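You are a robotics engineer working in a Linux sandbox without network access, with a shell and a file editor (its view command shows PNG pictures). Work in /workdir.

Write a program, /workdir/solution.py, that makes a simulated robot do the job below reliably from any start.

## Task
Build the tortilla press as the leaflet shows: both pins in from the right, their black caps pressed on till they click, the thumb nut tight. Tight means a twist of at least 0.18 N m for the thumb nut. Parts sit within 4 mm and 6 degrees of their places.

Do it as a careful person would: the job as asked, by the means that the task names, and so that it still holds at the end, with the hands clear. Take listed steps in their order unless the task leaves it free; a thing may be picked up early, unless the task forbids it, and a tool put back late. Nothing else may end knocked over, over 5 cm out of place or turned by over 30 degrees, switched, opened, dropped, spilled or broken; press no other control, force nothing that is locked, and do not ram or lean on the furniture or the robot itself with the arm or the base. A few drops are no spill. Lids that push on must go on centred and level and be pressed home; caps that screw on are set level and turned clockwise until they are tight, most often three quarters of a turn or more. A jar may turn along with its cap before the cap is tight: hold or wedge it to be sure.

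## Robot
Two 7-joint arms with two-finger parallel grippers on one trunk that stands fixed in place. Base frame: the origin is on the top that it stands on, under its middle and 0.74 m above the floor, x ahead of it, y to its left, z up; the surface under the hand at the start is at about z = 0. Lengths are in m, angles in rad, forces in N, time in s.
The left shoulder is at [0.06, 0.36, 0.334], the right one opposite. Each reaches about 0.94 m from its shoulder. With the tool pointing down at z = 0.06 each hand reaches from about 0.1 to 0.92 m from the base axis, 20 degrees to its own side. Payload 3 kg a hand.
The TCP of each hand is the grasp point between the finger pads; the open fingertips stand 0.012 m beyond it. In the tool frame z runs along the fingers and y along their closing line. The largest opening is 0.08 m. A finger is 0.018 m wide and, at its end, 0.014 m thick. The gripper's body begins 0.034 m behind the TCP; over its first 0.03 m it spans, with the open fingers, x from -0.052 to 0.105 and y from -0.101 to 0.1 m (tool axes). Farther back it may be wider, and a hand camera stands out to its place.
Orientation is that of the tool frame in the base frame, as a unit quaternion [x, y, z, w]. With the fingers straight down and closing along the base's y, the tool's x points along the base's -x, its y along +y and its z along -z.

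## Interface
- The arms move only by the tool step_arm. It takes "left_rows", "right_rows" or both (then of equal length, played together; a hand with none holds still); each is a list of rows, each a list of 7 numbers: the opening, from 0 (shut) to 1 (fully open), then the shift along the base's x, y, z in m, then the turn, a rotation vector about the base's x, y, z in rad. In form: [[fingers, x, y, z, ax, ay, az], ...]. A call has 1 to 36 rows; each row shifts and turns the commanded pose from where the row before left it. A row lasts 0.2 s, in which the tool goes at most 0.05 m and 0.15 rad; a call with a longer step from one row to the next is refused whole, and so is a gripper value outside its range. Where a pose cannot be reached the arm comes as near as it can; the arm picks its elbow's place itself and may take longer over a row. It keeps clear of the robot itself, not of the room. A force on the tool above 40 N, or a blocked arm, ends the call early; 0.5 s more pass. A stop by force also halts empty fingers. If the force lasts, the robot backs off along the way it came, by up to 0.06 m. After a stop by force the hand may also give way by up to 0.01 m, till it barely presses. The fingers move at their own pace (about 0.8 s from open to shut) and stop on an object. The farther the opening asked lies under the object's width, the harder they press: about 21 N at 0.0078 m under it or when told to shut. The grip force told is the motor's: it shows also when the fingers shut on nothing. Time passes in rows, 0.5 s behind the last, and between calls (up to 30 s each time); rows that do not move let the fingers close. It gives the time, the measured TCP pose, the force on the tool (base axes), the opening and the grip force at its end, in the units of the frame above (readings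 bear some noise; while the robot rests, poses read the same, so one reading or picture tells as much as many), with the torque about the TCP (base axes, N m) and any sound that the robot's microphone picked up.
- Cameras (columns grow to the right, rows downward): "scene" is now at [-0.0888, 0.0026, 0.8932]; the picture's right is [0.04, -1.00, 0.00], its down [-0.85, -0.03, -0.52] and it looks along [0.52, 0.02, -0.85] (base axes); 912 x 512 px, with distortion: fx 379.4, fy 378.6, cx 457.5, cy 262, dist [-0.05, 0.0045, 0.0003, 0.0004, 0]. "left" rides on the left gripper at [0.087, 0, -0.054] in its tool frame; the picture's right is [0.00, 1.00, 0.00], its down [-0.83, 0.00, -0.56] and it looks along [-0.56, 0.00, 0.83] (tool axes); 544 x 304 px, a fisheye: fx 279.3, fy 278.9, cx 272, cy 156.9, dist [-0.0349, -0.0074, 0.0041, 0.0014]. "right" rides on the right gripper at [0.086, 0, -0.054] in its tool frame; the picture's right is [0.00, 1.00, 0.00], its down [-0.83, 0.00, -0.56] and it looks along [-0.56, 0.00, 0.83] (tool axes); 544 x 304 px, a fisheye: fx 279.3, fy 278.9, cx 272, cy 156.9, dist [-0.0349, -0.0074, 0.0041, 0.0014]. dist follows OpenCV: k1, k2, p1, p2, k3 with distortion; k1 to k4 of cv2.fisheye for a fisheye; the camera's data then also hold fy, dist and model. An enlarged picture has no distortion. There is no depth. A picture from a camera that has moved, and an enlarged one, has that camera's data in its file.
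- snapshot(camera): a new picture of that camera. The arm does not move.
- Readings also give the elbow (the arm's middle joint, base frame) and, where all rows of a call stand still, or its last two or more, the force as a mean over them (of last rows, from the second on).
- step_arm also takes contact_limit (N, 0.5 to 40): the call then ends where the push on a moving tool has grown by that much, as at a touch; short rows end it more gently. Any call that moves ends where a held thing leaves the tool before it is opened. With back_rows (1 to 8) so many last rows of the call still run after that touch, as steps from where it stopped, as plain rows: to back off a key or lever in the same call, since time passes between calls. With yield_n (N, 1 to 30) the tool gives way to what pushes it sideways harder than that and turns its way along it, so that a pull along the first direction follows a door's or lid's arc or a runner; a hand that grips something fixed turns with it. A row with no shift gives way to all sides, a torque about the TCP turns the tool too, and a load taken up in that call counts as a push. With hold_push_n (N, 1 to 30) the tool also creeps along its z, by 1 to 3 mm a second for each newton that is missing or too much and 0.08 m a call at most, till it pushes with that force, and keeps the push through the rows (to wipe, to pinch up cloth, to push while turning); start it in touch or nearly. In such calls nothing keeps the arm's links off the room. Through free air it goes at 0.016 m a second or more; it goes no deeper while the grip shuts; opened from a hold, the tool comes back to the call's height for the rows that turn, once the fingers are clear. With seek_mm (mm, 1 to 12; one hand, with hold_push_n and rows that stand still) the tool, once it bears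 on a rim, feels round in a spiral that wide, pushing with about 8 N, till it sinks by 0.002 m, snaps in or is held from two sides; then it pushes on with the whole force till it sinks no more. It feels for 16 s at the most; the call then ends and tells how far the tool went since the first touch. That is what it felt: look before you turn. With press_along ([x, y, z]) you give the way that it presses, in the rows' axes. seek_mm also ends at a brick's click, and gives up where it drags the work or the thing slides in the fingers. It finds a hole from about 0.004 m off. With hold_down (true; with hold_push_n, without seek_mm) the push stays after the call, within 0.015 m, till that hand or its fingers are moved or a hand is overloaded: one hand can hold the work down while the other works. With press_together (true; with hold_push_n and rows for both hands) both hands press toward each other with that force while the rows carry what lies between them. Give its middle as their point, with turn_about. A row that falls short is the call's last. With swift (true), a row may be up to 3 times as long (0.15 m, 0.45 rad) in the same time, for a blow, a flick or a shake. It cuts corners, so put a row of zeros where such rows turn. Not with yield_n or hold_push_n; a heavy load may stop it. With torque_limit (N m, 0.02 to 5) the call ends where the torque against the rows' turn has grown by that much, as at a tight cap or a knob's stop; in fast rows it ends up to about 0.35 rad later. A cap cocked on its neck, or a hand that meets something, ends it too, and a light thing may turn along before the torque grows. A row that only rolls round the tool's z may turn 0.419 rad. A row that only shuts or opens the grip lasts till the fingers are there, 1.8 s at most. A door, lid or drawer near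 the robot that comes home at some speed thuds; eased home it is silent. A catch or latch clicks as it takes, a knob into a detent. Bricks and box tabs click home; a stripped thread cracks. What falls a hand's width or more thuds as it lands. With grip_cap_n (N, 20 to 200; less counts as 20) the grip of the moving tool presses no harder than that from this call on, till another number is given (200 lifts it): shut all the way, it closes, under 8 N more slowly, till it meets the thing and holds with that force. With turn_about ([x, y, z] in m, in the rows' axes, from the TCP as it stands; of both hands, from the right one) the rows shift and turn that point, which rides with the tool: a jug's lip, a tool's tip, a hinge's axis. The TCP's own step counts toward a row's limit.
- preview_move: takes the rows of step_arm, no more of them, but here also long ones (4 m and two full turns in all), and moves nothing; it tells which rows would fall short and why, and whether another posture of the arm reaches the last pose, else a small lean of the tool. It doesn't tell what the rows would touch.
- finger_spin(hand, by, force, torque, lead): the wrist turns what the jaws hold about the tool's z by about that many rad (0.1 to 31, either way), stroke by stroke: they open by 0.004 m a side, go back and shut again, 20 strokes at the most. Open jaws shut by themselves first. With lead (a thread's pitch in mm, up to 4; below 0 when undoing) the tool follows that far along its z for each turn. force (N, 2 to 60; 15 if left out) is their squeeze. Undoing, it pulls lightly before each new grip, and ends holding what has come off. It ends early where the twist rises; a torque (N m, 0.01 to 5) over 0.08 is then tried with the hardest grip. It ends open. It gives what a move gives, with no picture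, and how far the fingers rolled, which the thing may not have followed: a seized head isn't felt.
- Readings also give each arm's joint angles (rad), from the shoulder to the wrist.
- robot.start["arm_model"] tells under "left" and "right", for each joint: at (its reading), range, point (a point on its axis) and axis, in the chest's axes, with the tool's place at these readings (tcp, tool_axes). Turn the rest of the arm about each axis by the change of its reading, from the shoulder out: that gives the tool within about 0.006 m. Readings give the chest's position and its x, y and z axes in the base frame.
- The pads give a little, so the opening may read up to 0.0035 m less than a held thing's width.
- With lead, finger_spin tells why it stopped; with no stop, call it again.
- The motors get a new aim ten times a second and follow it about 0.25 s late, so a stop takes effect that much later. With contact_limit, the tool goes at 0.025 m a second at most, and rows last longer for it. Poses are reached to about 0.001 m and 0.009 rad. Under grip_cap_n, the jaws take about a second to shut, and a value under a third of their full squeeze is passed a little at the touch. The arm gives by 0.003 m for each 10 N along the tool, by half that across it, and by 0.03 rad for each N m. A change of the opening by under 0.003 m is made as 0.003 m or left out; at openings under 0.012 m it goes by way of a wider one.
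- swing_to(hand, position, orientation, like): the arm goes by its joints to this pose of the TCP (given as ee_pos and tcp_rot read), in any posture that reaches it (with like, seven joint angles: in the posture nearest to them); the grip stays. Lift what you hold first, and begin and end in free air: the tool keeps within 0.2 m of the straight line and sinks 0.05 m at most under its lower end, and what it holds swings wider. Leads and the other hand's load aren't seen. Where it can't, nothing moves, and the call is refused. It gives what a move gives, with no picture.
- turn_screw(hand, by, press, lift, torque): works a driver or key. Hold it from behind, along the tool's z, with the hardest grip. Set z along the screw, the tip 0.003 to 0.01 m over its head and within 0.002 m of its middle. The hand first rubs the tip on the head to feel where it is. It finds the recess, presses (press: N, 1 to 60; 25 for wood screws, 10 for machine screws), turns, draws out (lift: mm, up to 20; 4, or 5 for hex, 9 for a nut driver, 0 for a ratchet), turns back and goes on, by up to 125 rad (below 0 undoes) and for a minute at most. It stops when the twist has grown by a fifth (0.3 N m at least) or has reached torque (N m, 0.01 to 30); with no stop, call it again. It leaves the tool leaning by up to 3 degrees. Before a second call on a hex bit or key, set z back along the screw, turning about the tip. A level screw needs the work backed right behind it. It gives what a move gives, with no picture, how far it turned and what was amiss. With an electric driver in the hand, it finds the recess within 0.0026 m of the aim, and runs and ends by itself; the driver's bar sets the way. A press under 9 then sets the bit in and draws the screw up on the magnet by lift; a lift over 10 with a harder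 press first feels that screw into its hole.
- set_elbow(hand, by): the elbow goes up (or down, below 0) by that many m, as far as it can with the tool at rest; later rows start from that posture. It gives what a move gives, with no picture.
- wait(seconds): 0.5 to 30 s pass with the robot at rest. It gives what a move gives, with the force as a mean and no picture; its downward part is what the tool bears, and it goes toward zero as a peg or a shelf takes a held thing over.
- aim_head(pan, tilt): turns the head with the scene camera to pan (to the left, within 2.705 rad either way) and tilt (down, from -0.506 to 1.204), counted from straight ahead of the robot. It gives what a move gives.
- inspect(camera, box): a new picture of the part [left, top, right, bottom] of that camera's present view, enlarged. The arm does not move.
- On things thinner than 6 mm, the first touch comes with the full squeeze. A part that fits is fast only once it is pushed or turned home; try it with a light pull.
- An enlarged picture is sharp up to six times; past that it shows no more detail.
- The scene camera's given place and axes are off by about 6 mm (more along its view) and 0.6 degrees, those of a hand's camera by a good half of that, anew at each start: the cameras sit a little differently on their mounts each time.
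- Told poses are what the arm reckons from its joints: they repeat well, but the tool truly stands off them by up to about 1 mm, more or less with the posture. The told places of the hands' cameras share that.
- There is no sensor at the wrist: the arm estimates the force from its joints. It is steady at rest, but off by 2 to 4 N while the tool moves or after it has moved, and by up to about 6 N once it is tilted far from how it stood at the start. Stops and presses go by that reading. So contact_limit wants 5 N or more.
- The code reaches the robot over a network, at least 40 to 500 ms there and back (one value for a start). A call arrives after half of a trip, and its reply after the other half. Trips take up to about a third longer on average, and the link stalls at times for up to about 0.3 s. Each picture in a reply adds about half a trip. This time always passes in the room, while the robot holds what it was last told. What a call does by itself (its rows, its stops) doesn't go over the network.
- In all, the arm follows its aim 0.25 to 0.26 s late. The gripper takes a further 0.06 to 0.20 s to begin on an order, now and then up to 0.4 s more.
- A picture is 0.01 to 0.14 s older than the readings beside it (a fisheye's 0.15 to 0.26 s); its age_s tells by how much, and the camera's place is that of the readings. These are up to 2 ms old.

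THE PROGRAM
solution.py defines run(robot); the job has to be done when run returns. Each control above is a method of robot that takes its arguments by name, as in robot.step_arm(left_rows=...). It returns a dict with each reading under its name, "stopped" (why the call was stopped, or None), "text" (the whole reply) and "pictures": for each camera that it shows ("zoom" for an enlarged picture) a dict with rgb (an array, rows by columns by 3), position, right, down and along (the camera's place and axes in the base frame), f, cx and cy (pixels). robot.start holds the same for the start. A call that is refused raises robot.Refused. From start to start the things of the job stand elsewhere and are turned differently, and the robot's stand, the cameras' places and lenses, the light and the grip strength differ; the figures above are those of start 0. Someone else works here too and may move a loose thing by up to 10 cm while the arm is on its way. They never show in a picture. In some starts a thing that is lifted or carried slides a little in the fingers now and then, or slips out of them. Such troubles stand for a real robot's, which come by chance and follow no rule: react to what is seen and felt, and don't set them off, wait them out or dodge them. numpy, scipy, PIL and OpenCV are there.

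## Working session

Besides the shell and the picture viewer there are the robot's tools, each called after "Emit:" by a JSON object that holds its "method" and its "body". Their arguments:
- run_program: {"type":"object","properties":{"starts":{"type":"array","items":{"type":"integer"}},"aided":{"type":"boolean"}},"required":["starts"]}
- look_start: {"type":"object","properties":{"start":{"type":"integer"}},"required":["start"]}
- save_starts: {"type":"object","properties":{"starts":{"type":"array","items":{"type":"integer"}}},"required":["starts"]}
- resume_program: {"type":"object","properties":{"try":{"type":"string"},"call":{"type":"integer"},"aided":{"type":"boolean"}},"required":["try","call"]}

Start 0 reads:
t: 0.0
left_ee_pos: [0.4854, 0.4036, 0.3352]
left_tcp_rot: [0.001, 1.0, 0.0, 0.0]
left_ft_force: [0.0, 0.0, 0.0]
left_wrist_torque: [0.0, 0.0, 0.0]
left_gripper_width: 0.08
left_grasp_force: 0.0
left_joint angles: [-0.105, -0.363, 0.003, 2.447, 0.002, 1.059, -0.103]
left_elbow: [0.0249, 0.3559, 0.6588]
right_ee_pos: [0.5543, -0.0786, 0.3397]
right_tcp_rot: [0.001, 1.0, 0.0, 0.0]
right_ft_force: [0.0, 0.0, 0.0]
right_wrist_torque: [0.0, 0.0, 0.0]
right_gripper_width: 0.08
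right_grasp_force: 0.1
right_joint angles: [0.436, 0.058, 0.082, 1.977, -0.003, 1.107, 0.522]
right_elbow: [0.1482, -0.3111, 0.6448]
chest position: [-0.0001, 0.0001, 0.334]
chest axes: [[1.0, 0.0004, 0.0], [-0.0004, 1.0, 0.0], [0.0, 0.0, 1.0]]
head pan, tilt: [0.037, 1.023]
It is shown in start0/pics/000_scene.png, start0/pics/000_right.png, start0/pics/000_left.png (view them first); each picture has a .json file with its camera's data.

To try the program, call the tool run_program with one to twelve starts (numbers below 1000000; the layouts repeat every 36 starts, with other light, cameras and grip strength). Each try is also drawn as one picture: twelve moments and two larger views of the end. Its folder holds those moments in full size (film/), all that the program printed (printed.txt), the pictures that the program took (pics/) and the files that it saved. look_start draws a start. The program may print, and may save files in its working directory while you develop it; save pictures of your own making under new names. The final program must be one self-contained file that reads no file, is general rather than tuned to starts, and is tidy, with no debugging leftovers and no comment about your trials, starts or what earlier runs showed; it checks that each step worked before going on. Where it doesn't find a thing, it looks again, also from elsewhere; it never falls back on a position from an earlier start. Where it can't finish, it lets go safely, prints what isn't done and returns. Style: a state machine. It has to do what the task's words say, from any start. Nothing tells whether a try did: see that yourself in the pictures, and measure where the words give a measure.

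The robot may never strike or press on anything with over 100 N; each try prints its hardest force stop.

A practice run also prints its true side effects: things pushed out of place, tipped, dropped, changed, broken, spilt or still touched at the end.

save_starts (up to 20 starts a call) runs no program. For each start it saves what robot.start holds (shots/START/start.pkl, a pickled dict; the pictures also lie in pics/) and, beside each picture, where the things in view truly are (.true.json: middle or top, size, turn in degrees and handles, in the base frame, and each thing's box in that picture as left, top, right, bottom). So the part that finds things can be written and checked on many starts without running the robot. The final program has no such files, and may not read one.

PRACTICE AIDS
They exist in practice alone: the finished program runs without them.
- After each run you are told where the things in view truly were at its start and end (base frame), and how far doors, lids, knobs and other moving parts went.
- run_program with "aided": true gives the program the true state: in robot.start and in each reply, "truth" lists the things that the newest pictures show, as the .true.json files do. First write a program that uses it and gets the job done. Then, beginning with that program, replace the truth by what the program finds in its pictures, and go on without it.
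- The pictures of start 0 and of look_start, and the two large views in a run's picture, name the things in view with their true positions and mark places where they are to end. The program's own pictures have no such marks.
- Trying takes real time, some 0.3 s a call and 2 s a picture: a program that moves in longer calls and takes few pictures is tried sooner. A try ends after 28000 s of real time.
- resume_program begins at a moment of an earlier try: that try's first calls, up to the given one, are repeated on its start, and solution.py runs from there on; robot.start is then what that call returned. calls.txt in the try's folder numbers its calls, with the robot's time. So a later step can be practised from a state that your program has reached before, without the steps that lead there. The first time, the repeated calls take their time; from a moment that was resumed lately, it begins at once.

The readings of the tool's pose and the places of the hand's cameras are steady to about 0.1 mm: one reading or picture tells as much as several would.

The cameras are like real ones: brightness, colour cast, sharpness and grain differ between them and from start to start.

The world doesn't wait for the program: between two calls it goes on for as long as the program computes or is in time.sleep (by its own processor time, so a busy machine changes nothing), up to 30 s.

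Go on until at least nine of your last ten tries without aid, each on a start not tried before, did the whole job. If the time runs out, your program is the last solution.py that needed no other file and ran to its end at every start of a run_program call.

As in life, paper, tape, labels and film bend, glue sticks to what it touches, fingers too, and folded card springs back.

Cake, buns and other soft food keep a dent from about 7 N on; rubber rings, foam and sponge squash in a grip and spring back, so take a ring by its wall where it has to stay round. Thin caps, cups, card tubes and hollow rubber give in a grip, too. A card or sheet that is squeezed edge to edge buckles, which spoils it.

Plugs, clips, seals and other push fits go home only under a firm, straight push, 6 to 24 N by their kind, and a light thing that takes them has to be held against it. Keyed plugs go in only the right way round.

```bash
cd /workdir; ls -laR . | head -50; cat start0/pics/*.json; nproc; free -g; python3 -V
```

```text
.:
total 16
drwxr-xr-x  4 agent agent 4096 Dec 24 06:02 .
drwxr-xr-x 22 root  root  4096 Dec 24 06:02 ..
drwxr-xr-x  2 agent agent 4096 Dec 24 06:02 pics
drwxr-xr-x  3 agent agent 4096 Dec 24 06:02 start0

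./pics:
total 8
drwxr-xr-x 2 agent agent 4096 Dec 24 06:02 .
drwxr-xr-x 4 agent agent 4096 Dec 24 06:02 ..

./start0:
total 12
drwxr-xr-x 3 agent agent 4096 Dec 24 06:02 .
drwxr-xr-x 4 agent agent 4096 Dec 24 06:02 ..
drwxr-xr-x 2 agent agent 4096 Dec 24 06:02 pics

./start0/pics:
total 1204
drwxr-xr-x 2 agent agent   4096 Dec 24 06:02 .
drwxr-xr-x 3 agent agent   4096 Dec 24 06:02 ..
-rw-r--r-- 1 agent agent    273 Jan  1  1970 000_left.json
-rw-r--r-- 1 agent agent 248640 Jan  1  1970 000_left.png
-rw-r--r-- 1 agent agent    269 Jan  1  1970 000_right.json
-rw-r--r-- 1 agent agent 267738 Jan  1  1970 000_right.png
-rw-r--r-- 1 agent agent    274 Jan  1  1970 000_scene.json
-rw-r--r-- 1 agent agent 691469 Jan  1  1970 000_scene.png
{"position": [0.3982, 0.4025, 0.3884], "right": [0.0001, 1.0, -0.0003], "down": [0.8282, 0.0001, 0.5605], "along": [0.5605, -0.0004, -0.8282], "f": 279.3, "cx": 272.0, "cy": 156.9, "fy": 278.9, "dist": [-0.0349, -0.0074, 0.0041, 0.0014], "model": "fisheye", "age_s": 0.249}{"position": [0.4677, -0.0777, 0.3925], "right": [0.0002, 1.0, 0.0002], "down": [0.8283, -0.0002, 0.5602], "along": [0.5602, 0.0, -0.8283], "f": 279.3, "cx": 272.0, "cy": 156.9, "fy": 278.9, "dist": [-0.0349, -0.0074, 0.0041, 0.0014], "model": "fisheye", "age_s": 0.23}{"position": [-0.0888, 0.0026, 0.8932], "right": [0.0366, -0.9993, 0.0], "down": [-0.8532, -0.0312, -0.5206], "along": [0.5202, 0.019, -0.8538], "f": 379.4, "cx": 457.5, "cy": 262.0, "fy": 378.6, "dist": [-0.05, 0.0045, 0.0003, 0.0004, 0], "model": "radial", "age_s": 0.042}2
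               total        used        free      shared  buff/cache   available
Mem:               3           0           3           0           0           3
Swap:              0           0           0
Python 3.13.15
```

View /workdir/start0/pics/000_scene.png

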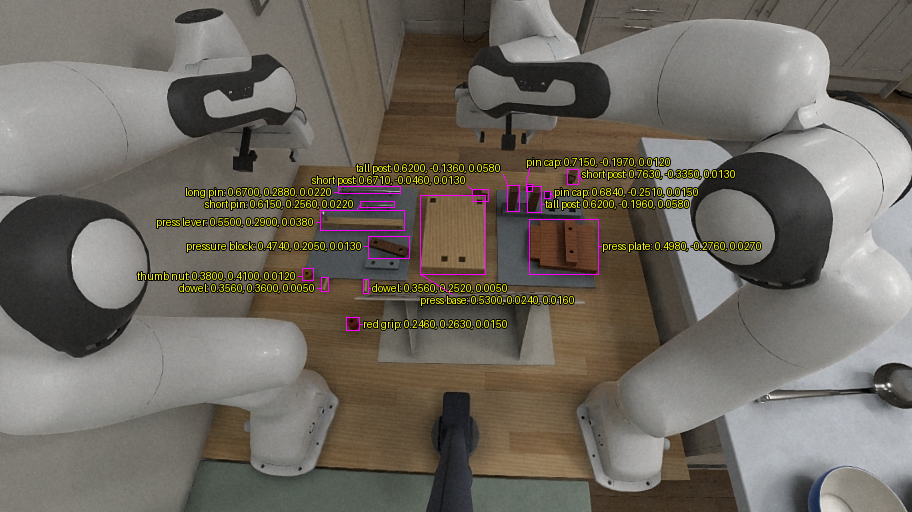

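View /workdir/start0/pics/000_right.png

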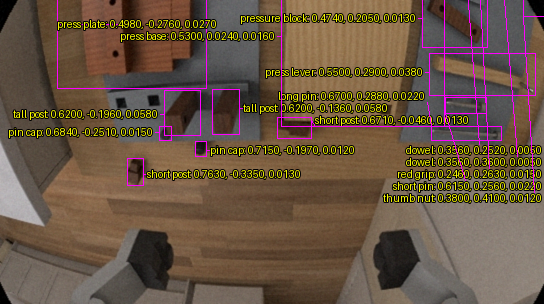

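View /workdir/start0/pics/000_left.png

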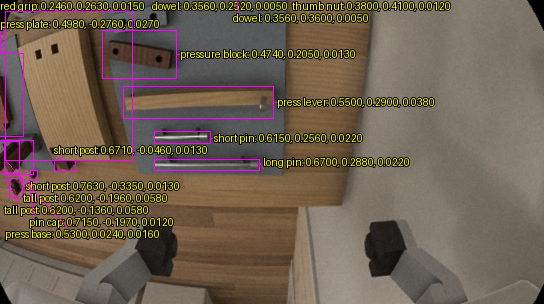

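Emit:
{"method": "save_starts", "body": {"starts": [0,1,2,3,4,5,6,7,8,9,10,11,12,13,14,15,16,17,18,19]}}

```text
shots/0: start.pkl, pics/000_scene.true.json, pics/000_right.true.json, pics/000_left.true.json
shots/1: start.pkl, pics/000_scene.true.json, pics/000_right.true.json, pics/000_left.true.json
shots/2: start.pkl, pics/000_scene.true.json, pics/000_right.true.json, pics/000_left.true.json
shots/3: start.pkl, pics/000_scene.true.json, pics/000_right.true.json, pics/000_left.true.json
shots/4: start.pkl, pics/000_scene.true.json, pics/000_right.true.json, pics/000_left.true.json
shots/5: start.pkl, pics/000_scene.true.json, pics/000_right.true.json, pics/000_left.true.json
shots/6: start.pkl, pics/000_scene.true.json, pics/000_right.true.json, pics/000_left.true.json
shots/7: start.pkl, pics/000_scene.true.json, pics/000_right.true.json, pics/000_left.true.json
shots/8: start.pkl, pics/000_scene.true.json, pics/000_right.true.json, pics/000_left.true.json
shots/9: start.pkl, pics/000_scene.true.json, pics/000_right.true.json, pics/000_left.true.json
shots/10: start.pkl, pics/000_scene.true.json, pics/000_right.true.json, pics/000_left.true.json
shots/11: start.pkl, pics/000_scene.true.json, pics/000_right.true.json, pics/000_left.true.json
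shots/12: start.pkl, pics/000_scene.true.json, pics/000_right.true.json, pics/000_left.true.json
shots/13: start.pkl, pics/000_scene.true.json, pics/000_right.true.json, pics/000_left.true.json
shots/14: start.pkl, pics/000_scene.true.json, pics/000_right.true.json, pics/000_left.true.json
shots/15: start.pkl, pics/000_scene.true.json, pics/000_right.true.json, pics/000_left.true.json
shots/16: start.pkl, pics/000_scene.true.json, pics/000_right.true.json, pics/000_left.true.json
shots/17: start.pkl, pics/000_scene.true.json, pics/000_right.true.json, pics/000_left.true.json
shots/18: start.pkl, pics/000_scene.true.json, pics/000_right.true.json, pics/000_left.true.json
shots/19: start.pkl, pics/000_scene.true.json, pics/000_right.true.json, pics/000_left.true.json
```

Emit:
{"method": "look_start", "body": {"start": 1}}

```text
t: 0.0
left_ee_pos: [0.5125, 0.3642, 0.3303]
left_tcp_rot: [0.0, 1.0, 0.0, 0.0]
left_ft_force: [0.0, 0.0, 0.0]
left_wrist_torque: [0.0, 0.0, 0.0]
left_gripper_width: 0.0802
left_grasp_force: 0.0
left_joint angles: [-0.017, -0.281, 0.009, 2.382, 0.003, 1.038, -0.01]
left_elbow: [0.052, 0.359, 0.6608]
right_ee_pos: [0.6094, -0.1457, 0.312]
right_tcp_rot: [0.0, 1.0, 0.0, 0.0]
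right_ft_force: [0.0, 0.0, 0.0]
right_wrist_torque: [0.0, 0.0, 0.0]
right_gripper_width: 0.0802
right_grasp_force: 0.1
right_joint angles: [0.283, 0.143, 0.093, 1.939, -0.016, 1.061, 0.382]
right_elbow: [0.1789, -0.3169, 0.635]
chest position: [-0.0, 0.0, 0.334]
chest axes: [[1.0, 0.0, 0.0], [0.0, 1.0, 0.0], [0.0, 0.0, 1.0]]
head pan, tilt: [0.086, 1.042]
pictures: runs/002_start1/pics/000_scene.png, runs/002_start1/pics/000_right.png, runs/002_start1/pics/000_left.png
```

```bash
cd /workdir; cat shots/0/pics/000_scene.true.json; echo; python3 -c "
import pickle
d=pickle.load(open('shots/0/start.pkl','rb'))
for k,v in d.items():
    if k=='pictures':
        for c,p in v.items(): print(c,{a:(b if a!='rgb' else b.shape) for a,b in p.items()})
    else: print(k,v)
"; ls shots/0 shots/0/pics; pip list 2>/dev/null
```

```text
{"time_s": 0.0, "things": [{"name": "short post", "centre": [0.763, -0.335, 0.013], "size": [0.024, 0.026, 0.046], "yaw": -110.0, "tilt": 90, "foot_top_z": [0.0, 0.026], "box": [567, 169, 578, 184]}, {"name": "tall post", "centre": [0.62, -0.196, 0.058], "size": [0.022, 0.026, 0.1], "yaw": 90.0, "tilt": 0, "foot_top_z": [0.008, 0.108], "box": [527, 186, 541, 212]}, {"name": "short post", "centre": [0.671, -0.046, 0.013], "size": [0.024, 0.026, 0.046], "yaw": -9.0, "tilt": 90, "foot_top_z": [0.0, 0.026], "box": [472, 189, 488, 201]}, {"name": "tall post", "centre": [0.62, -0.136, 0.058], "size": [0.022, 0.026, 0.1], "yaw": 90.0, "tilt": 0, "foot_top_z": [0.008, 0.108], "box": [507, 185, 519, 211]}, {"name": "press plate", "centre": [0.498, -0.276, 0.027], "size": [0.15, 0.18, 0.042], "yaw": 176.0, "tilt": 0, "foot_top_z": [0.006, 0.048], "box": [529, 219, 598, 274]}, {"name": "dowel", "centre": [0.356, 0.252, 0.005], "size": [0.01, 0.01, 0.036], "yaw":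 95.0, "tilt": 90, "foot_top_z": [-0.001, 0.011], "box": [363, 279, 368, 293]}, {"name": "dowel", "centre": [0.356, 0.36, 0.005], "size": [0.01, 0.01, 0.036], "yaw": 85.0, "tilt": 90, "foot_top_z": [-0.001, 0.011], "box": [321, 277, 328, 291]}, {"name": "pressure block", "centre": [0.474, 0.205, 0.013], "size": [0.11, 0.028, 0.014], "yaw": 73.0, "tilt": 0, "foot_top_z": [0.006, 0.02], "box": [368, 236, 409, 258]}, {"name": "press lever", "centre": [0.55, 0.29, 0.038], "size": [0.022, 0.233, 0.063], "yaw": -180.0, "tilt": 0, "foot_top_z": [0.006, 0.069], "box": [320, 210, 404, 230]}, {"name": "red grip", "centre": [0.246, 0.263, 0.015], "size": [0.026, 0.026, 0.03], "yaw": 10.0, "tilt": 0, "foot_top_z": [0.0, 0.03], "box": [346, 317, 359, 330]}, {"name": "long pin", "centre": [0.67, 0.288, 0.022], "size": [0.018, 0.018, 0.186], "yaw": 83.0, "tilt": 90, "foot_top_z": [0.013, 0.031], "box": [338, 186, 400, 193]}, {"name": "short pin", "centre": [0.615, 0.256, 0.022], "size": [0.018, 0.018, 0.096], "yaw": 88.0, "tilt": 90, "foot_top_z": [0.013, 0.031], "box": [360, 201, 394, 207]}, {"name": "thumb nut", "centre": [0.38, 0.41, 0.012], "size": [0.028, 0.028, 0.012], "yaw": 167.0, "tilt": 0, "foot_top_z": [0.006, 0.018], "box": [302, 268, 313, 280]}, {"name": "pin cap", "centre": [0.684, -0.251, 0.015], "size": [0.018, 0.018, 0.018], "yaw": -175.0, "tilt": 0, "foot_top_z": [0.006, 0.024], "box": [544, 191, 550, 198]}, {"name": "pin cap", "centre": [0.715, -0.197, 0.012], "size": [0.018, 0.018, 0.018], "yaw": -3.0, "tilt": 22, "foot_top_z": [0.0, 0.024], "box": [526, 184, 532, 191]}, {"name": "press base", "centre": [0.53, 0.024, 0.016], "size": [0.17, 0.25, 0.032], "yaw": 90.0, "tilt": 0, "foot_top_z": [0.0, 0.032], "box": [420, 195, 485, 274]}]}
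stopped None
text t: 0.0
left_ee_pos: [0.4854, 0.4036, 0.3352]
left_tcp_rot: [0.001, 1.0, 0.0, 0.0]
left_ft_force: [0.0, 0.0, 0.0]
left_wrist_torque: [0.0, 0.0, 0.0]
left_gripper_width: 0.08
left_grasp_force: 0.0
left_joint angles: [-0.105, -0.363, 0.003, 2.447, 0.002, 1.059, -0.103]
left_elbow: [0.0249, 0.3559, 0.6588]
right_ee_pos: [0.5543, -0.0786, 0.3397]
right_tcp_rot: [0.001, 1.0, 0.0, 0.0]
right_ft_force: [0.0, 0.0, 0.0]
right_wrist_torque: [0.0, 0.0, 0.0]
right_gripper_width: 0.08
right_grasp_force: 0.1
right_joint angles: [0.436, 0.058, 0.082, 1.977, -0.003, 1.107, 0.522]
right_elbow: [0.1482, -0.3111, 0.6448]
chest position: [-0.0001, 0.0001, 0.334]
chest axes: [[1.0, 0.0004, 0.0], [-0.0004, 1.0, 0.0], [0.0, 0.0, 1.0]]
head pan, tilt: [0.037, 1.023]
t 0.0
left_ee_pos [0.4854, 0.4036, 0.3352]
left_tcp_rot [0.001, 1.0, 0.0, 0.0]
left_ft_force [0.0, 0.0, 0.0]
left_wrist_torque [0.0, 0.0, 0.0]
left_gripper_width 0.08
left_grasp_force 0.0
left_joint angles [-0.105, -0.363, 0.003, 2.447, 0.002, 1.059, -0.103]
left_elbow [0.0249, 0.3559, 0.6588]
right_ee_pos [0.5543, -0.0786, 0.3397]
right_tcp_rot [0.001, 1.0, 0.0, 0.0]
right_ft_force [0.0, 0.0, 0.0]
right_wrist_torque [0.0, 0.0, 0.0]
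right_gripper_width 0.08
right_grasp_force 0.1
right_joint angles [0.436, 0.058, 0.082, 1.977, -0.003, 1.107, 0.522]
right_elbow [0.1482, -0.3111, 0.6448]
chest position [-0.0001, 0.0001, 0.334]
chest axes [[1.0, 0.0004, 0.0], [-0.0004, 1.0, 0.0], [0.0, 0.0, 1.0]]
head pan, tilt [0.037, 1.023]
scene {'position': array([-0.0888,  0.0026,  0.8932]), 'right': array([ 0.0366, -0.9993,  0.    ]), 'down': array([-0.8532, -0.0312, -0.5206]), 'along': array([ 0.5202,  0.019 , -0.8538]), 'f': 379.4, 'cx': 457.5, 'cy': 262.0, 'fy': 378.6, 'dist': array([-0.05  ,  0.0045,  0.0003,  0.0004,  0.    ]), 'model': 'radial', 'age_s': 0.042, 'rgb': (512, 912, 3)}
right {'position': array([ 0.4677, -0.0777,  0.3925]), 'right': array([2.e-04, 1.e+00, 2.e-04]), 'down': array([ 8.283e-01, -2.000e-04,  5.602e-01]), 'along': array([ 0.5602,  0.    , -0.8283]), 'f': 279.3, 'cx': 272.0, 'cy': 156.9, 'fy': 278.9, 'dist': array([-0.0349, -0.0074,  0.0041,  0.0014]), 'model': 'fisheye', 'age_s': 0.23, 'rgb': (304, 544, 3)}
left {'position': array([0.3982, 0.4025, 0.3884]), 'right': array([ 1.e-04,  1.e+00, -3.e-04]), 'down': array([8.282e-01, 1.000e-04, 5.605e-01]), 'along': array([ 5.605e-01, -4.000e-04, -8.282e-01]), 'f': 279.3, 'cx': 272.0, 'cy': 156.9, 'fy': 278.9, 'dist': array([-0.0349, -0.0074,  0.0041,  0.0014]), 'model': 'fisheye', 'age_s': 0.249, 'rgb': (304, 544, 3)}
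arm_model {'left': {'at': [-0.10524, -0.36355, 0.00384, 2.4466, 0.0014, 1.05872, -0.10385], 'range': [[-2.86234, 2.86234], [-1.72788, 1.72788], [-2.86234, 2.86234], [0.10472, 3.03687], [-2.86234, 2.86234], [-0.57596, 3.12414], [-3.64774, 2.07694]], 'point': [[0.06, 0.36, 0.0], [0.06, 0.36, 0.0], [-0.0517, 0.3482, 0.2954], [0.025, 0.356, 0.3247], [0.3982, 0.3942, 0.2084], [0.3982, 0.3942, 0.2084], [0.4857, 0.4032, 0.1014]], 'axis': [[0.0, 0.0, -1.0], [-0.105, 0.9945, 0.0], [0.3536, 0.0373, -0.9347], [-0.1015, 0.9948, 0.0014], [-0.867, -0.0891, 0.4902], [-0.1021, 0.9948, 0.0002], [0.0003, -0.0002, 1.0]], 'slides': [False, False, False, False, False, False, False], 'tcp': [0.4857, 0.4032, 0.0014], 'tool_axes': [[-1.0, 0.0015, 0.0003], [0.0015, 1.0, 0.0002], [-0.0003, 0.0002, -1.0]]}, 'right': {'at': [0.43616, 0.05794, 0.08221, 1.97693, -0.00419, 1.10724, 0.52133], 'range': [[-2.86234, 2.86234], [-1.72788, 1.72788], [-2.86234, 2.86234], [0.10472, 3.03687], [-2.86234, 2.86234], [-0.57596, 3.12414], [-3.64774, 2.07694]], 'point': [[0.06, -0.36, 0.0], [0.06, -0.36, 0.0], [0.0766, -0.3523, 0.3155], [0.1481, -0.3115, 0.3107], [0.4783, -0.1227, 0.2127], [0.4783, -0.1227, 0.2127], [0.5546, -0.0789, 0.1057]], 'axis': [[0.0, 0.0, 1.0], [-0.4224, 0.9064, 0.0], [0.0525, 0.0245, 0.9983], [-0.4953, 0.8687, 0.0048], [0.7759, 0.4448, -0.4474], [-0.4969, 0.8678, 0.0009], [-0.0007, 0.0007, -1.0]], 'slides': [False, False, False, False, False, False, False], 'tcp': [0.5545, -0.0788, 0.0057], 'tool_axes': [[-1.0, 0.0013, 0.0007], [0.0013, 1.0, 0.0007], [-0.0007, 0.0007, -1.0]]}}
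shots/0:
pics
start.pkl

shots/0/pics:
000_left.json
000_left.png
000_left.true.json
000_right.json
000_right.png
000_right.true.json
000_scene.json
000_scene.png
000_scene.true.json
```

View /workdir/runs/002_start1/pics/000_scene.png

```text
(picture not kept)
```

View /workdir/shots/0/pics/000_scene.png

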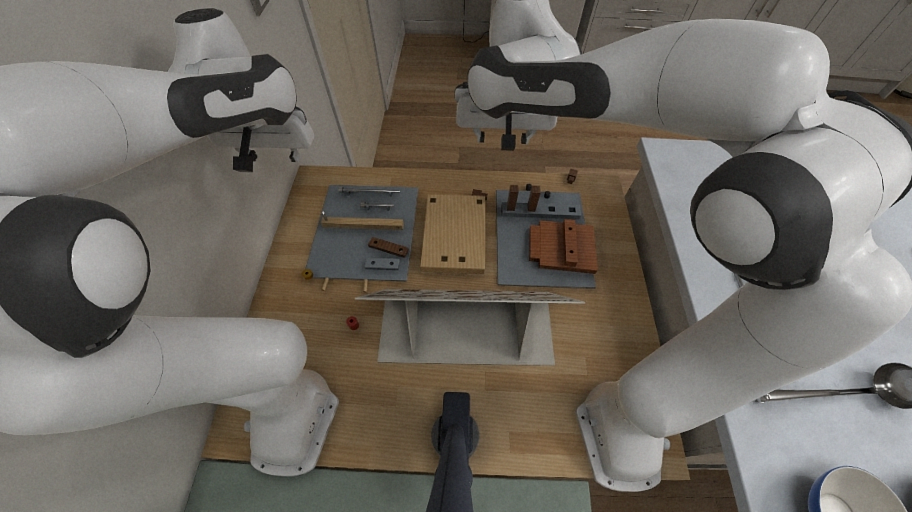

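Emit:
{"method": "save_starts", "body": {"starts": [20,21,22,23,24,25,26,27,28,29,30,31,32,33,34,35]}}

```text
shots/20: start.pkl, pics/000_scene.true.json, pics/000_right.true.json, pics/000_left.true.json
shots/21: start.pkl, pics/000_scene.true.json, pics/000_right.true.json, pics/000_left.true.json
shots/22: start.pkl, pics/000_scene.true.json, pics/000_right.true.json, pics/000_left.true.json
shots/23: start.pkl, pics/000_scene.true.json, pics/000_right.true.json, pics/000_left.true.json
shots/24: start.pkl, pics/000_scene.true.json, pics/000_right.true.json, pics/000_left.true.json
shots/25: start.pkl, pics/000_scene.true.json, pics/000_right.true.json, pics/000_left.true.json
shots/26: start.pkl, pics/000_scene.true.json, pics/000_right.true.json, pics/000_left.true.json
shots/27: start.pkl, pics/000_scene.true.json, pics/000_right.true.json, pics/000_left.true.json
shots/28: start.pkl, pics/000_scene.true.json, pics/000_right.true.json, pics/000_left.true.json
shots/29: start.pkl, pics/000_scene.true.json, pics/000_right.true.json, pics/000_left.true.json
shots/30: start.pkl, pics/000_scene.true.json, pics/000_right.true.json, pics/000_left.true.json
shots/31: start.pkl, pics/000_scene.true.json, pics/000_right.true.json, pics/000_left.true.json
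shots/32: start.pkl, pics/000_scene.true.json, pics/000_right.true.json, pics/000_left.true.json
shots/33: start.pkl, pics/000_scene.true.json, pics/000_right.true.json, pics/000_left.true.json
shots/34: start.pkl, pics/000_scene.true.json, pics/000_right.true.json, pics/000_left.true.json
shots/35: start.pkl, pics/000_scene.true.json, pics/000_right.true.json, pics/000_left.true.json
```

```bash
cd /workdir; mkdir -p v; python3 -c "
from PIL import Image, ImageDraw
for k in range(0,20,6):
    im=Image.new('RGB',(1800,1200))
    for j in range(6):
        s=k+j
        if s>19: break
        a=Image.open(f'shots/{s}/pics/000_scene.png').crop((230,140,680,340)).resize((900,400),Image.LANCZOS)
        ImageDraw.Draw(a).text((5,5),str(s),fill='yellow')
        im.paste(a,(900*(j%2),400*(j//2)))
    im.save(f'v/m{k}.png')
"; python3 -c "import cv2,scipy,numpy;print(cv2.__version__,scipy.__version__,numpy.__version__)"; python3 -c "import mujoco"; python3 -c "import torch"; python3 -c "import matplotlib"; which gcc g++
```

```text
4.12.0 1.16.1 2.3.5Traceback (most recent call last):
  File "<string>", line 1, in <module>
    import torch
ModuleNotFoundError: No module named 'torch'
Traceback (most recent call last):
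  File "<string>", line 1, in <module>
    import matplotlib
ModuleNotFoundError: No module named 'matplotlib'
which: no gcc in (/usr/local/sbin:/usr/local/bin:/usr/sbin:/usr/bin:/sbin:/bin)
which: no g++ in (/usr/local/sbin:/usr/local/bin:/usr/sbin:/usr/bin:/sbin:/bin)
```

View /workdir/v/m0.png

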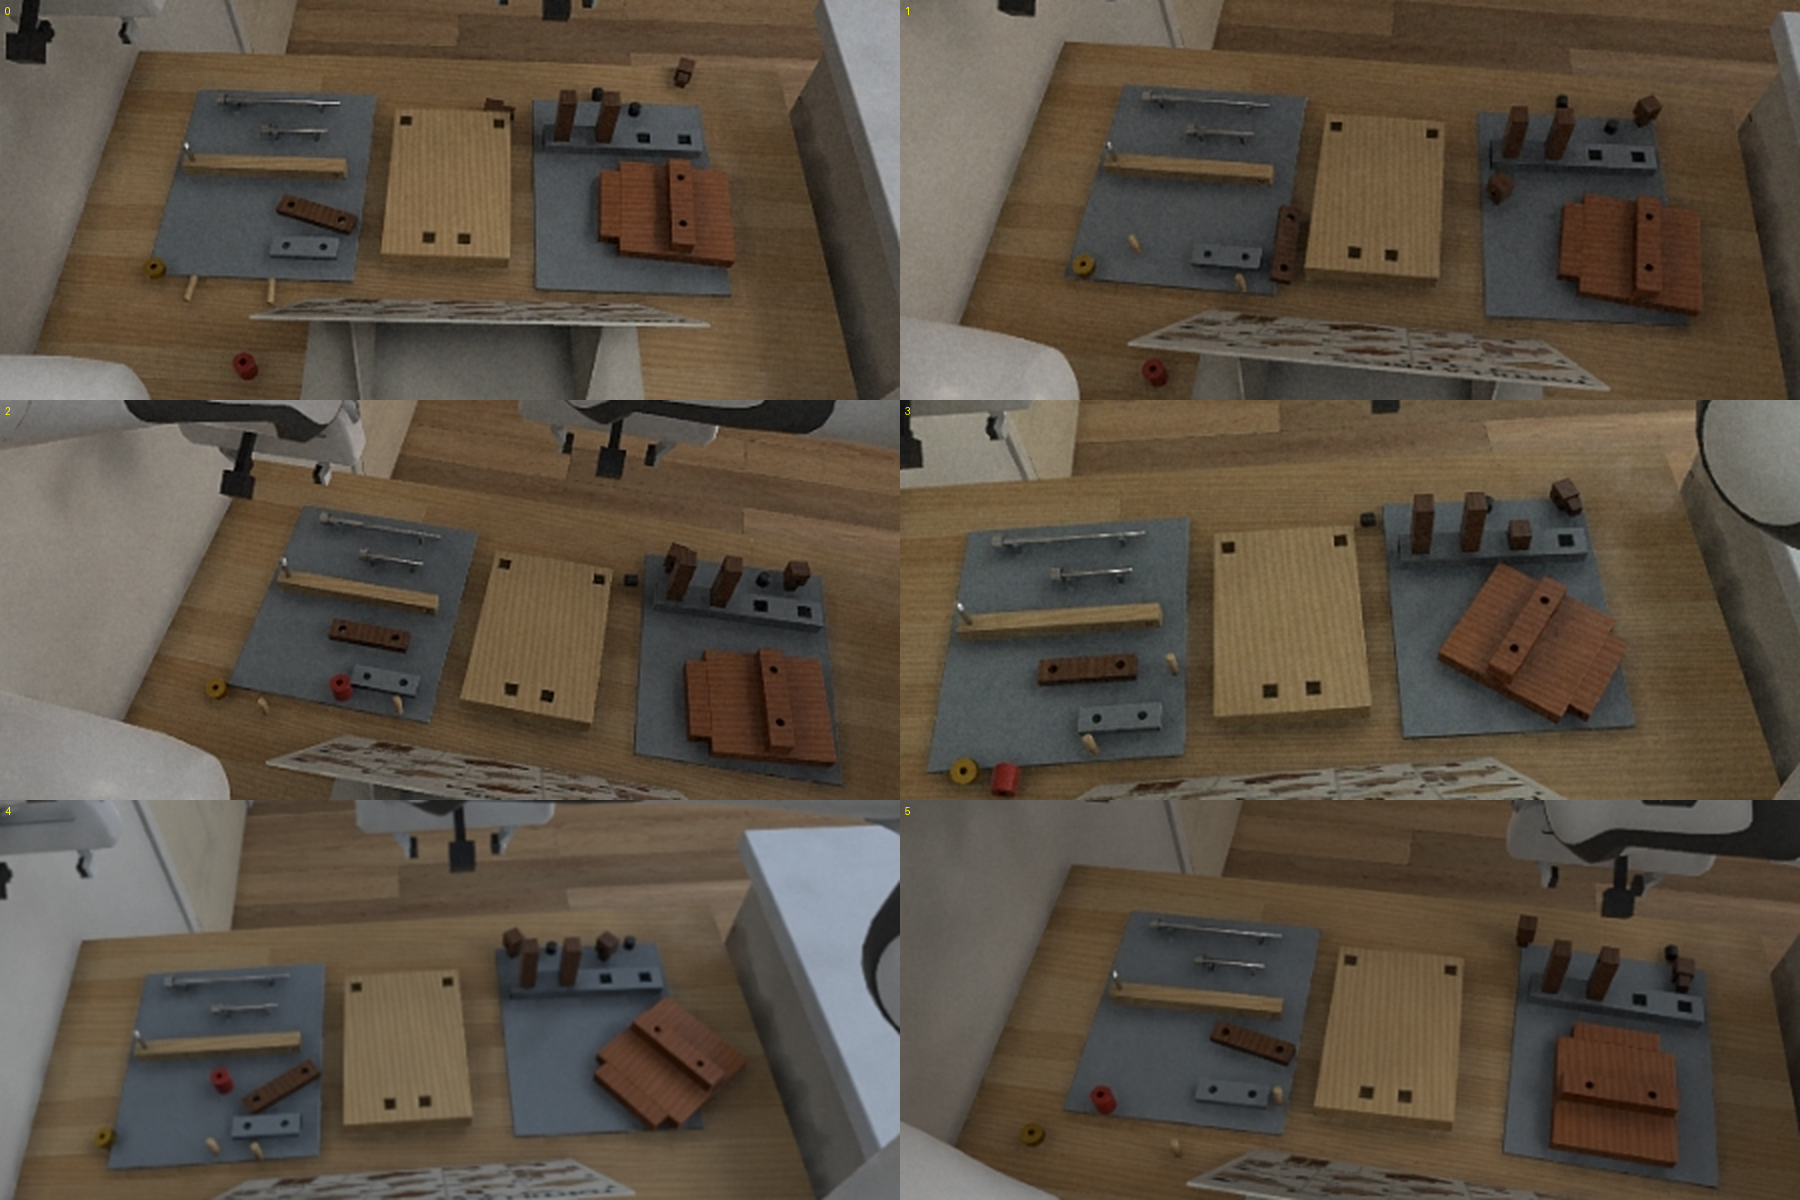

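View /workdir/v/m6.png

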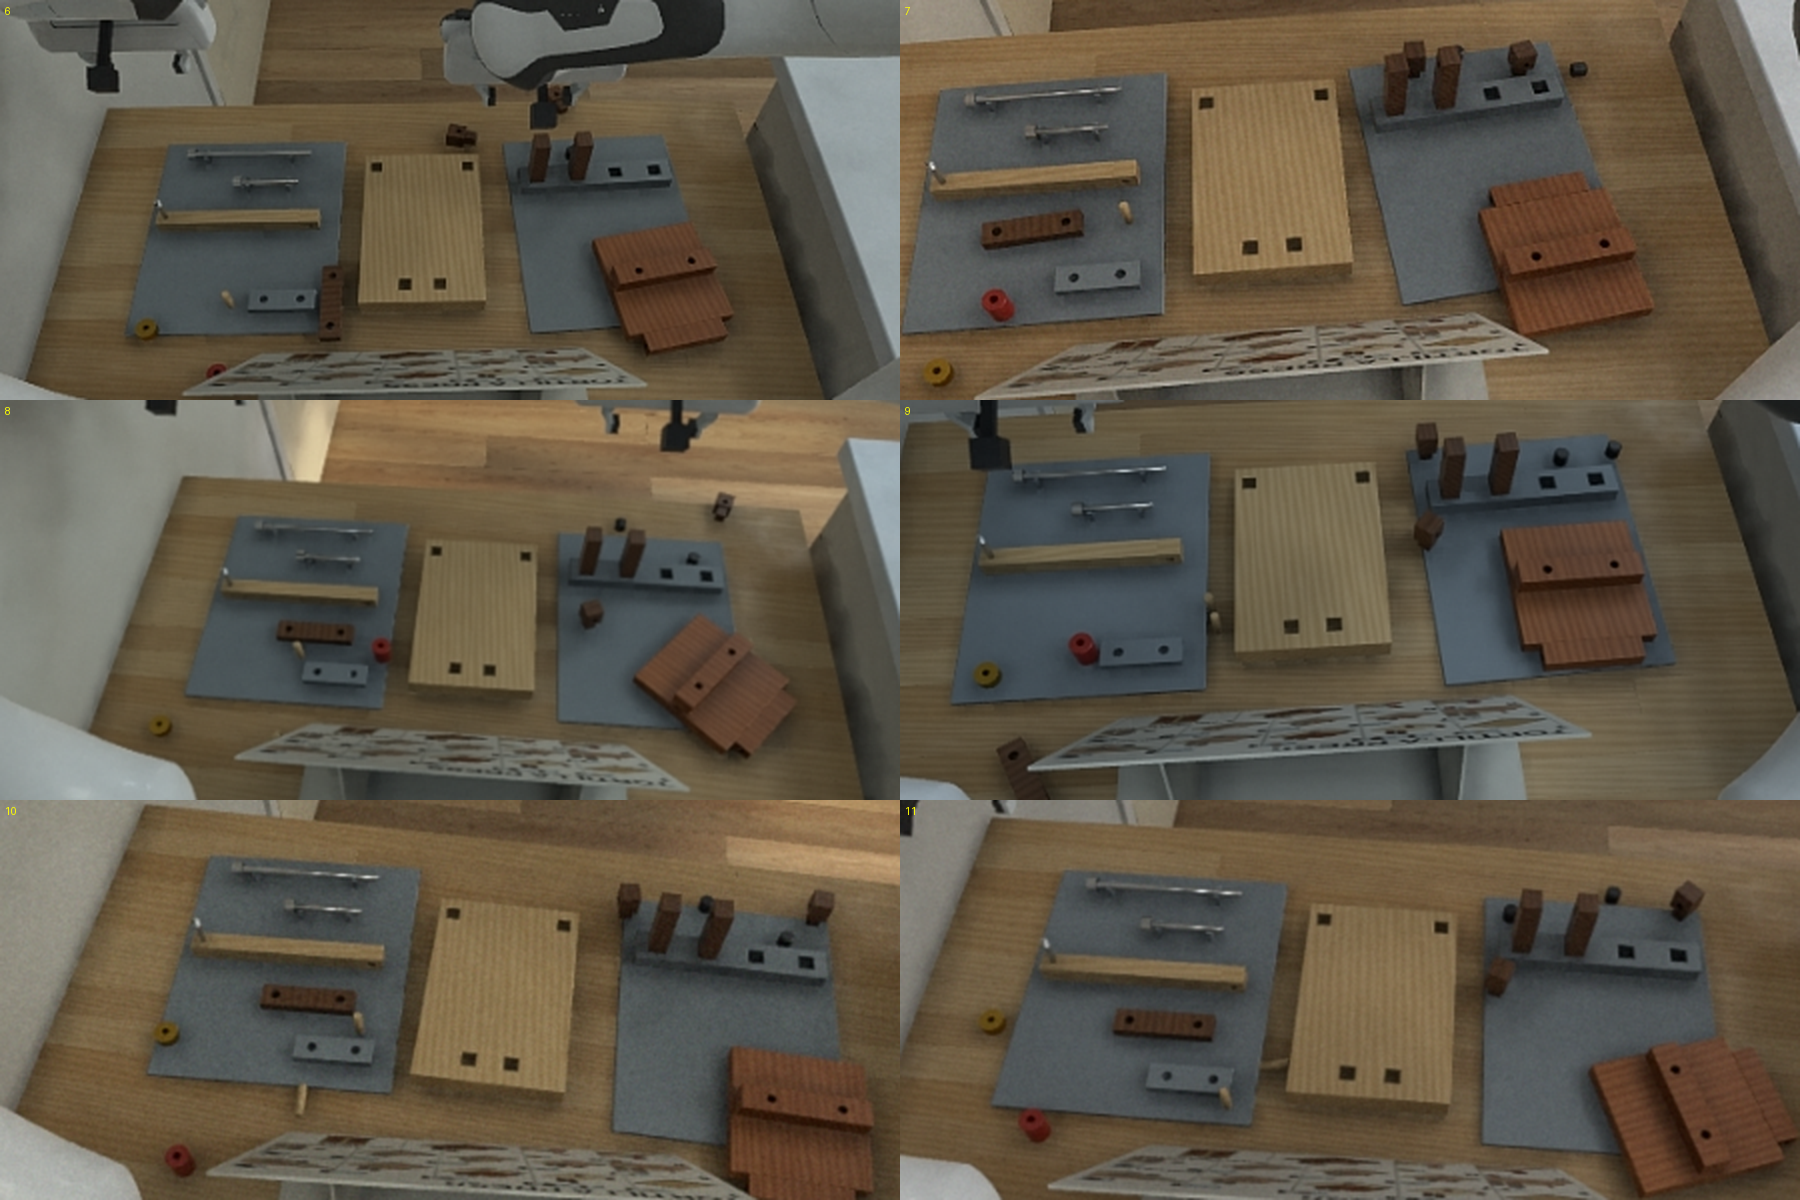

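```bash
cd /workdir; cat > tr.py <<'E'
import json,glob,collections
def truth(s):
    out=[]
    for c in ('scene','left','right'):
        for t in json.load(open(f'shots/{s}/pics/000_{c}.true.json'))['things']:
            if not any(o['name']==t['name'] and o['centre']==t['centre'] for o in out): out.append(t)
    return out
if __name__=='__main__':
    D=collections.defaultdict(list)
    for s in range(36):
        for t in truth(s): D[t['name']].append((s,t))
    for n,l in D.items():
        print(n,len(l),set(tuple(t['size']) for s,t in l), set(k for s,t in l for k in t))
    for n in ('press base','press plate','press lever','long pin','short pin'):
        print(n)
        print('; '.join(f"{s}:{t['centre']} {t['yaw']:.0f} {t['tilt']}" for s,t in D[n]))
E
python3 tr.py; python3 -c "import mujoco; print(mujoco.__version__)"
```

```text
short post 72 {(0.024, 0.026, 0.046)} {'tilt', 'yaw', 'box', 'size', 'centre', 'foot_top_z', 'name'}
tall post 72 {(0.022, 0.026, 0.1)} {'tilt', 'yaw', 'box', 'size', 'centre', 'foot_top_z', 'name'}
press plate 36 {(0.15, 0.18, 0.042)} {'tilt', 'yaw', 'box', 'size', 'centre', 'foot_top_z', 'name'}
dowel 71 {(0.01, 0.01, 0.036)} {'tilt', 'yaw', 'box', 'size', 'centre', 'foot_top_z', 'name'}
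pressure block 36 {(0.11, 0.028, 0.014)} {'tilt', 'yaw', 'box', 'size', 'centre', 'foot_top_z', 'name'}
press lever 36 {(0.022, 0.233, 0.063)} {'tilt', 'yaw', 'box', 'size', 'centre', 'foot_top_z', 'name'}
red grip 36 {(0.026, 0.026, 0.03)} {'tilt', 'yaw', 'box', 'size', 'centre', 'foot_top_z', 'name'}
long pin 36 {(0.018, 0.018, 0.186)} {'tilt', 'yaw', 'box', 'size', 'centre', 'foot_top_z', 'name'}
short pin 36 {(0.018, 0.018, 0.096)} {'tilt', 'yaw', 'box', 'size', 'centre', 'foot_top_z', 'name'}
thumb nut 35 {(0.028, 0.028, 0.012)} {'tilt', 'yaw', 'box', 'size', 'centre', 'foot_top_z', 'name'}
pin cap 71 {(0.018, 0.018, 0.018)} {'tilt', 'yaw', 'box', 'size', 'centre', 'foot_top_z', 'name'}
press base 9 {(0.17, 0.25, 0.032)} {'tilt', 'yaw', 'box', 'size', 'centre', 'foot_top_z', 'name'}
post board 10 {(0.26, 0.33, 0.026)} {'tilt', 'yaw', 'box', 'size', 'centre', 'foot_top_z', 'name'}
pin board 20 {(0.28, 0.33, 0.023)} {'tilt', 'yaw', 'box', 'size', 'centre', 'foot_top_z', 'name'}
press base
0:[0.53, 0.024, 0.016] 90 0; 4:[0.48, 0.024, 0.016] 90 0; 6:[0.48, 0.024, 0.016] 90 0; 15:[0.48, 0.024, 0.016] 90 0; 17:[0.48, 0.024, 0.016] 90 0; 18:[0.53, 0.024, 0.016] 90 0; 25:[0.48, 0.024, 0.016] 90 0; 28:[0.48, 0.024, 0.016] 90 0; 35:[0.48, 0.024, 0.016] 90 0
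press plate
0:[0.498, -0.276, 0.027] 176 0; 1:[0.425, -0.311, 0.027] 174 0; 2:[0.432, -0.268, 0.027] -174 0; 3:[0.427, -0.26, 0.027] -37 0; 4:[0.424, -0.34, 0.027] -143 0; 5:[0.43, -0.259, 0.027] 87 0; 6:[0.379, -0.307, 0.027] -79 0; 7:[0.357, -0.288, 0.027] 97 0; 8:[0.388, -0.316, 0.027] -42 0; 9:[0.412, -0.278, 0.027] -89 0; 10:[0.352, -0.318, 0.027] -92 0; 11:[0.374, -0.318, 0.027] 18 0; 12:[0.406, -0.239, 0.027] 5 0; 13:[0.418, -0.192, 0.027] -176 0; 14:[0.441, -0.237, 0.027] 96 0; 15:[0.417, -0.241, 0.027] 166 0; 16:[0.412, -0.154, 0.027] 88 0; 17:[0.442, -0.219, 0.027] 92 0; 18:[0.428, -0.316, 0.027] -19 0; 19:[0.391, -0.319, 0.027] -60 0; 20:[0.438, -0.356, 0.027] 94 0; 21:[0.393, -0.359, 0.026] 100 3; 22:[0.422, -0.23, 0.027] 88 0; 23:[0.398, -0.311, 0.027] -11 0; 24:[0.429, -0.226, 0.027] 90 0; 25:[0.433, -0.348, 0.027] -34 0; 26:[0.444, -0.174, 0.027] 176 0; 27:[0.407, -0.327, 0.027] -160 0; 28:[0.449, -0.312, 0.027] 176 0; 29:[0.438, -0.297, 0.027] 173 0; 30:[0.413, -0.168, 0.027] 81 0; 31:[0.415, -0.311, 0.027] 9 0; 32:[0.426, -0.199, 0.027] -14 0; 33:[0.491, -0.227, 0.027] 91 0; 34:[0.43, -0.289, 0.027] -179 0; 35:[0.435, -0.153, 0.027] -90 0
press lever
0:[0.55, 0.29, 0.038] -180 0; 1:[0.5, 0.29, 0.038] 180 0; 2:[0.5, 0.29, 0.038] -180 0; 3:[0.5, 0.29, 0.038] 180 0; 4:[0.5, 0.29, 0.038] -180 0; 5:[0.5, 0.29, 0.038] -180 0; 6:[0.5, 0.29, 0.038] -180 0; 7:[0.5, 0.29, 0.038] 180 0; 8:[0.5, 0.29, 0.038] -180 0; 9:[0.5, 0.29, 0.038] -180 0; 10:[0.509, 0.284, 0.038] -177 0; 11:[0.5, 0.29, 0.038] 180 0; 12:[0.515, 0.153, 0.038] -98 0; 13:[0.494, 0.282, 0.038] -177 0; 14:[0.5, 0.29, 0.038] -180 0; 15:[0.5, 0.29, 0.038] -180 0; 16:[0.5, 0.29, 0.038] -180 0; 17:[0.5, 0.258, 0.038] -8 0; 18:[0.55, 0.29, 0.038] -180 0; 19:[0.5, 0.29, 0.038] -180 0; 20:[0.5, 0.29, 0.038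] 180 0; 21:[0.5, 0.29, 0.038] 180 0; 22:[0.5, 0.29, 0.038] -180 0; 23:[0.499, 0.284, 0.038] -180 0; 24:[0.529, 0.285, 0.038] 7 0; 25:[0.5, 0.29, 0.038] -180 0; 26:[0.5, 0.29, 0.038] -180 0; 27:[0.5, 0.29, 0.038] 180 0; 28:[0.5, 0.29, 0.038] -180 0; 29:[0.5, 0.29, 0.038] -180 0; 30:[0.479, 0.24, 0.038] 175 0; 31:[0.513, 0.285, 0.038] 177 0; 32:[0.5, 0.29, 0.038] -180 0; 33:[0.561, 0.287, 0.038] 177 0; 34:[0.508, 0.25, 0.038] 172 0; 35:[0.5, 0.29, 0.038] 180 0
long pin
0:[0.67, 0.288, 0.022] 83 90; 1:[0.62, 0.288, 0.022] 82 90; 2:[0.62, 0.288, 0.022] 78 90; 3:[0.62, 0.288, 0.022] 79 90; 4:[0.62, 0.288, 0.022] 75 90; 5:[0.62, 0.288, 0.022] 68 90; 6:[0.62, 0.288, 0.022] 85 90; 7:[0.62, 0.288, 0.022] 70 90; 8:[0.62, 0.288, 0.022] 67 90; 9:[0.62, 0.288, 0.022] 81 90; 10:[0.628, 0.288, 0.022] 83 90; 11:[0.62, 0.288, 0.022] 67 90; 12:[0.62, 0.288, 0.022] 78 90; 13:[0.614, 0.286, 0.022] 71 90; 14:[0.62, 0.288, 0.022] 80 90; 15:[0.62, 0.288, 0.022] 67 90; 16:[0.62, 0.288, 0.022] 84 90; 17:[0.62, 0.288, 0.022] 77 90; 18:[0.67, 0.288, 0.022] 72 90; 19:[0.62, 0.288, 0.022] 67 90; 20:[0.62, 0.288, 0.022] 77 90; 21:[0.62, 0.288, 0.022] 85 90; 22:[0.62, 0.288, 0.022] 70 90; 23:[0.619, 0.282, 0.022] 84 90; 24:[0.628, 0.3, 0.022] 82 90; 25:[0.62, 0.288, 0.022] 76 90; 26:[0.62, 0.288, 0.022] 69 90; 27:[0.62, 0.288, 0.022] 66 90; 28:[0.62, 0.288, 0.022] 78 90; 29:[0.62, 0.288, 0.022] 81 90; 30:[0.62, 0.288, 0.022] 73 90; 31:[0.633, 0.277, 0.022] 79 90; 32:[0.62, 0.288, 0.022] 77 90; 33:[0.68, 0.279, 0.022] 66 90; 34:[0.62, 0.288, 0.022] 79 90; 35:[0.62, 0.288, 0.022] 68 90
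short pin
0:[0.615, 0.256, 0.022] 88 90; 1:[0.565, 0.256, 0.022] 88 90; 2:[0.565, 0.256, 0.022] 87 90; 3:[0.565, 0.256, 0.022] 87 90; 4:[0.565, 0.256, 0.022] 86 90; 5:[0.565, 0.256, 0.022] 85 90; 6:[0.565, 0.256, 0.022] 89 90; 7:[0.565, 0.256, 0.022] 85 90; 8:[0.565, 0.256, 0.022] 84 90; 9:[0.565, 0.256, 0.022] 87 90; 10:[0.575, 0.254, 0.022] 90 90; 11:[0.565, 0.256, 0.022] 84 90; 12:[0.565, 0.256, 0.022] 88 90; 13:[0.561, 0.252, 0.022] 87 90; 14:[0.565, 0.256, 0.022] 87 90; 15:[0.565, 0.256, 0.022] 84 90; 16:[0.565, 0.256, 0.022] 88 90; 17:[0.565, 0.256, 0.022] 87 90; 18:[0.615, 0.256, 0.022] 85 90; 19:[0.565, 0.256, 0.022] 84 90; 20:[0.565, 0.256, 0.022] 87 90; 21:[0.565, 0.256, 0.022] 89 90; 22:[0.565, 0.256, 0.022] 85 90; 23:[0.565, 0.251, 0.022] 88 90; 24:[0.575, 0.265, 0.022] 90 90; 25:[0.565, 0.256, 0.022] 86 90; 26:[0.565, 0.256, 0.022] 85 90; 27:[0.565, 0.256, 0.022] 84 90; 28:[0.565, 0.256, 0.022] 87 90; 29:[0.565, 0.256, 0.022] 87 90; 30:[0.565, 0.256, 0.022] 86 90; 31:[0.576, 0.249, 0.022] 84 90; 32:[0.565, 0.256, 0.022] 86 90; 33:[0.624, 0.25, 0.022] 82 90; 34:[0.565, 0.256, 0.022] 87 90; 35:[0.565, 0.256, 0.022] 84 90
3.10.0
```

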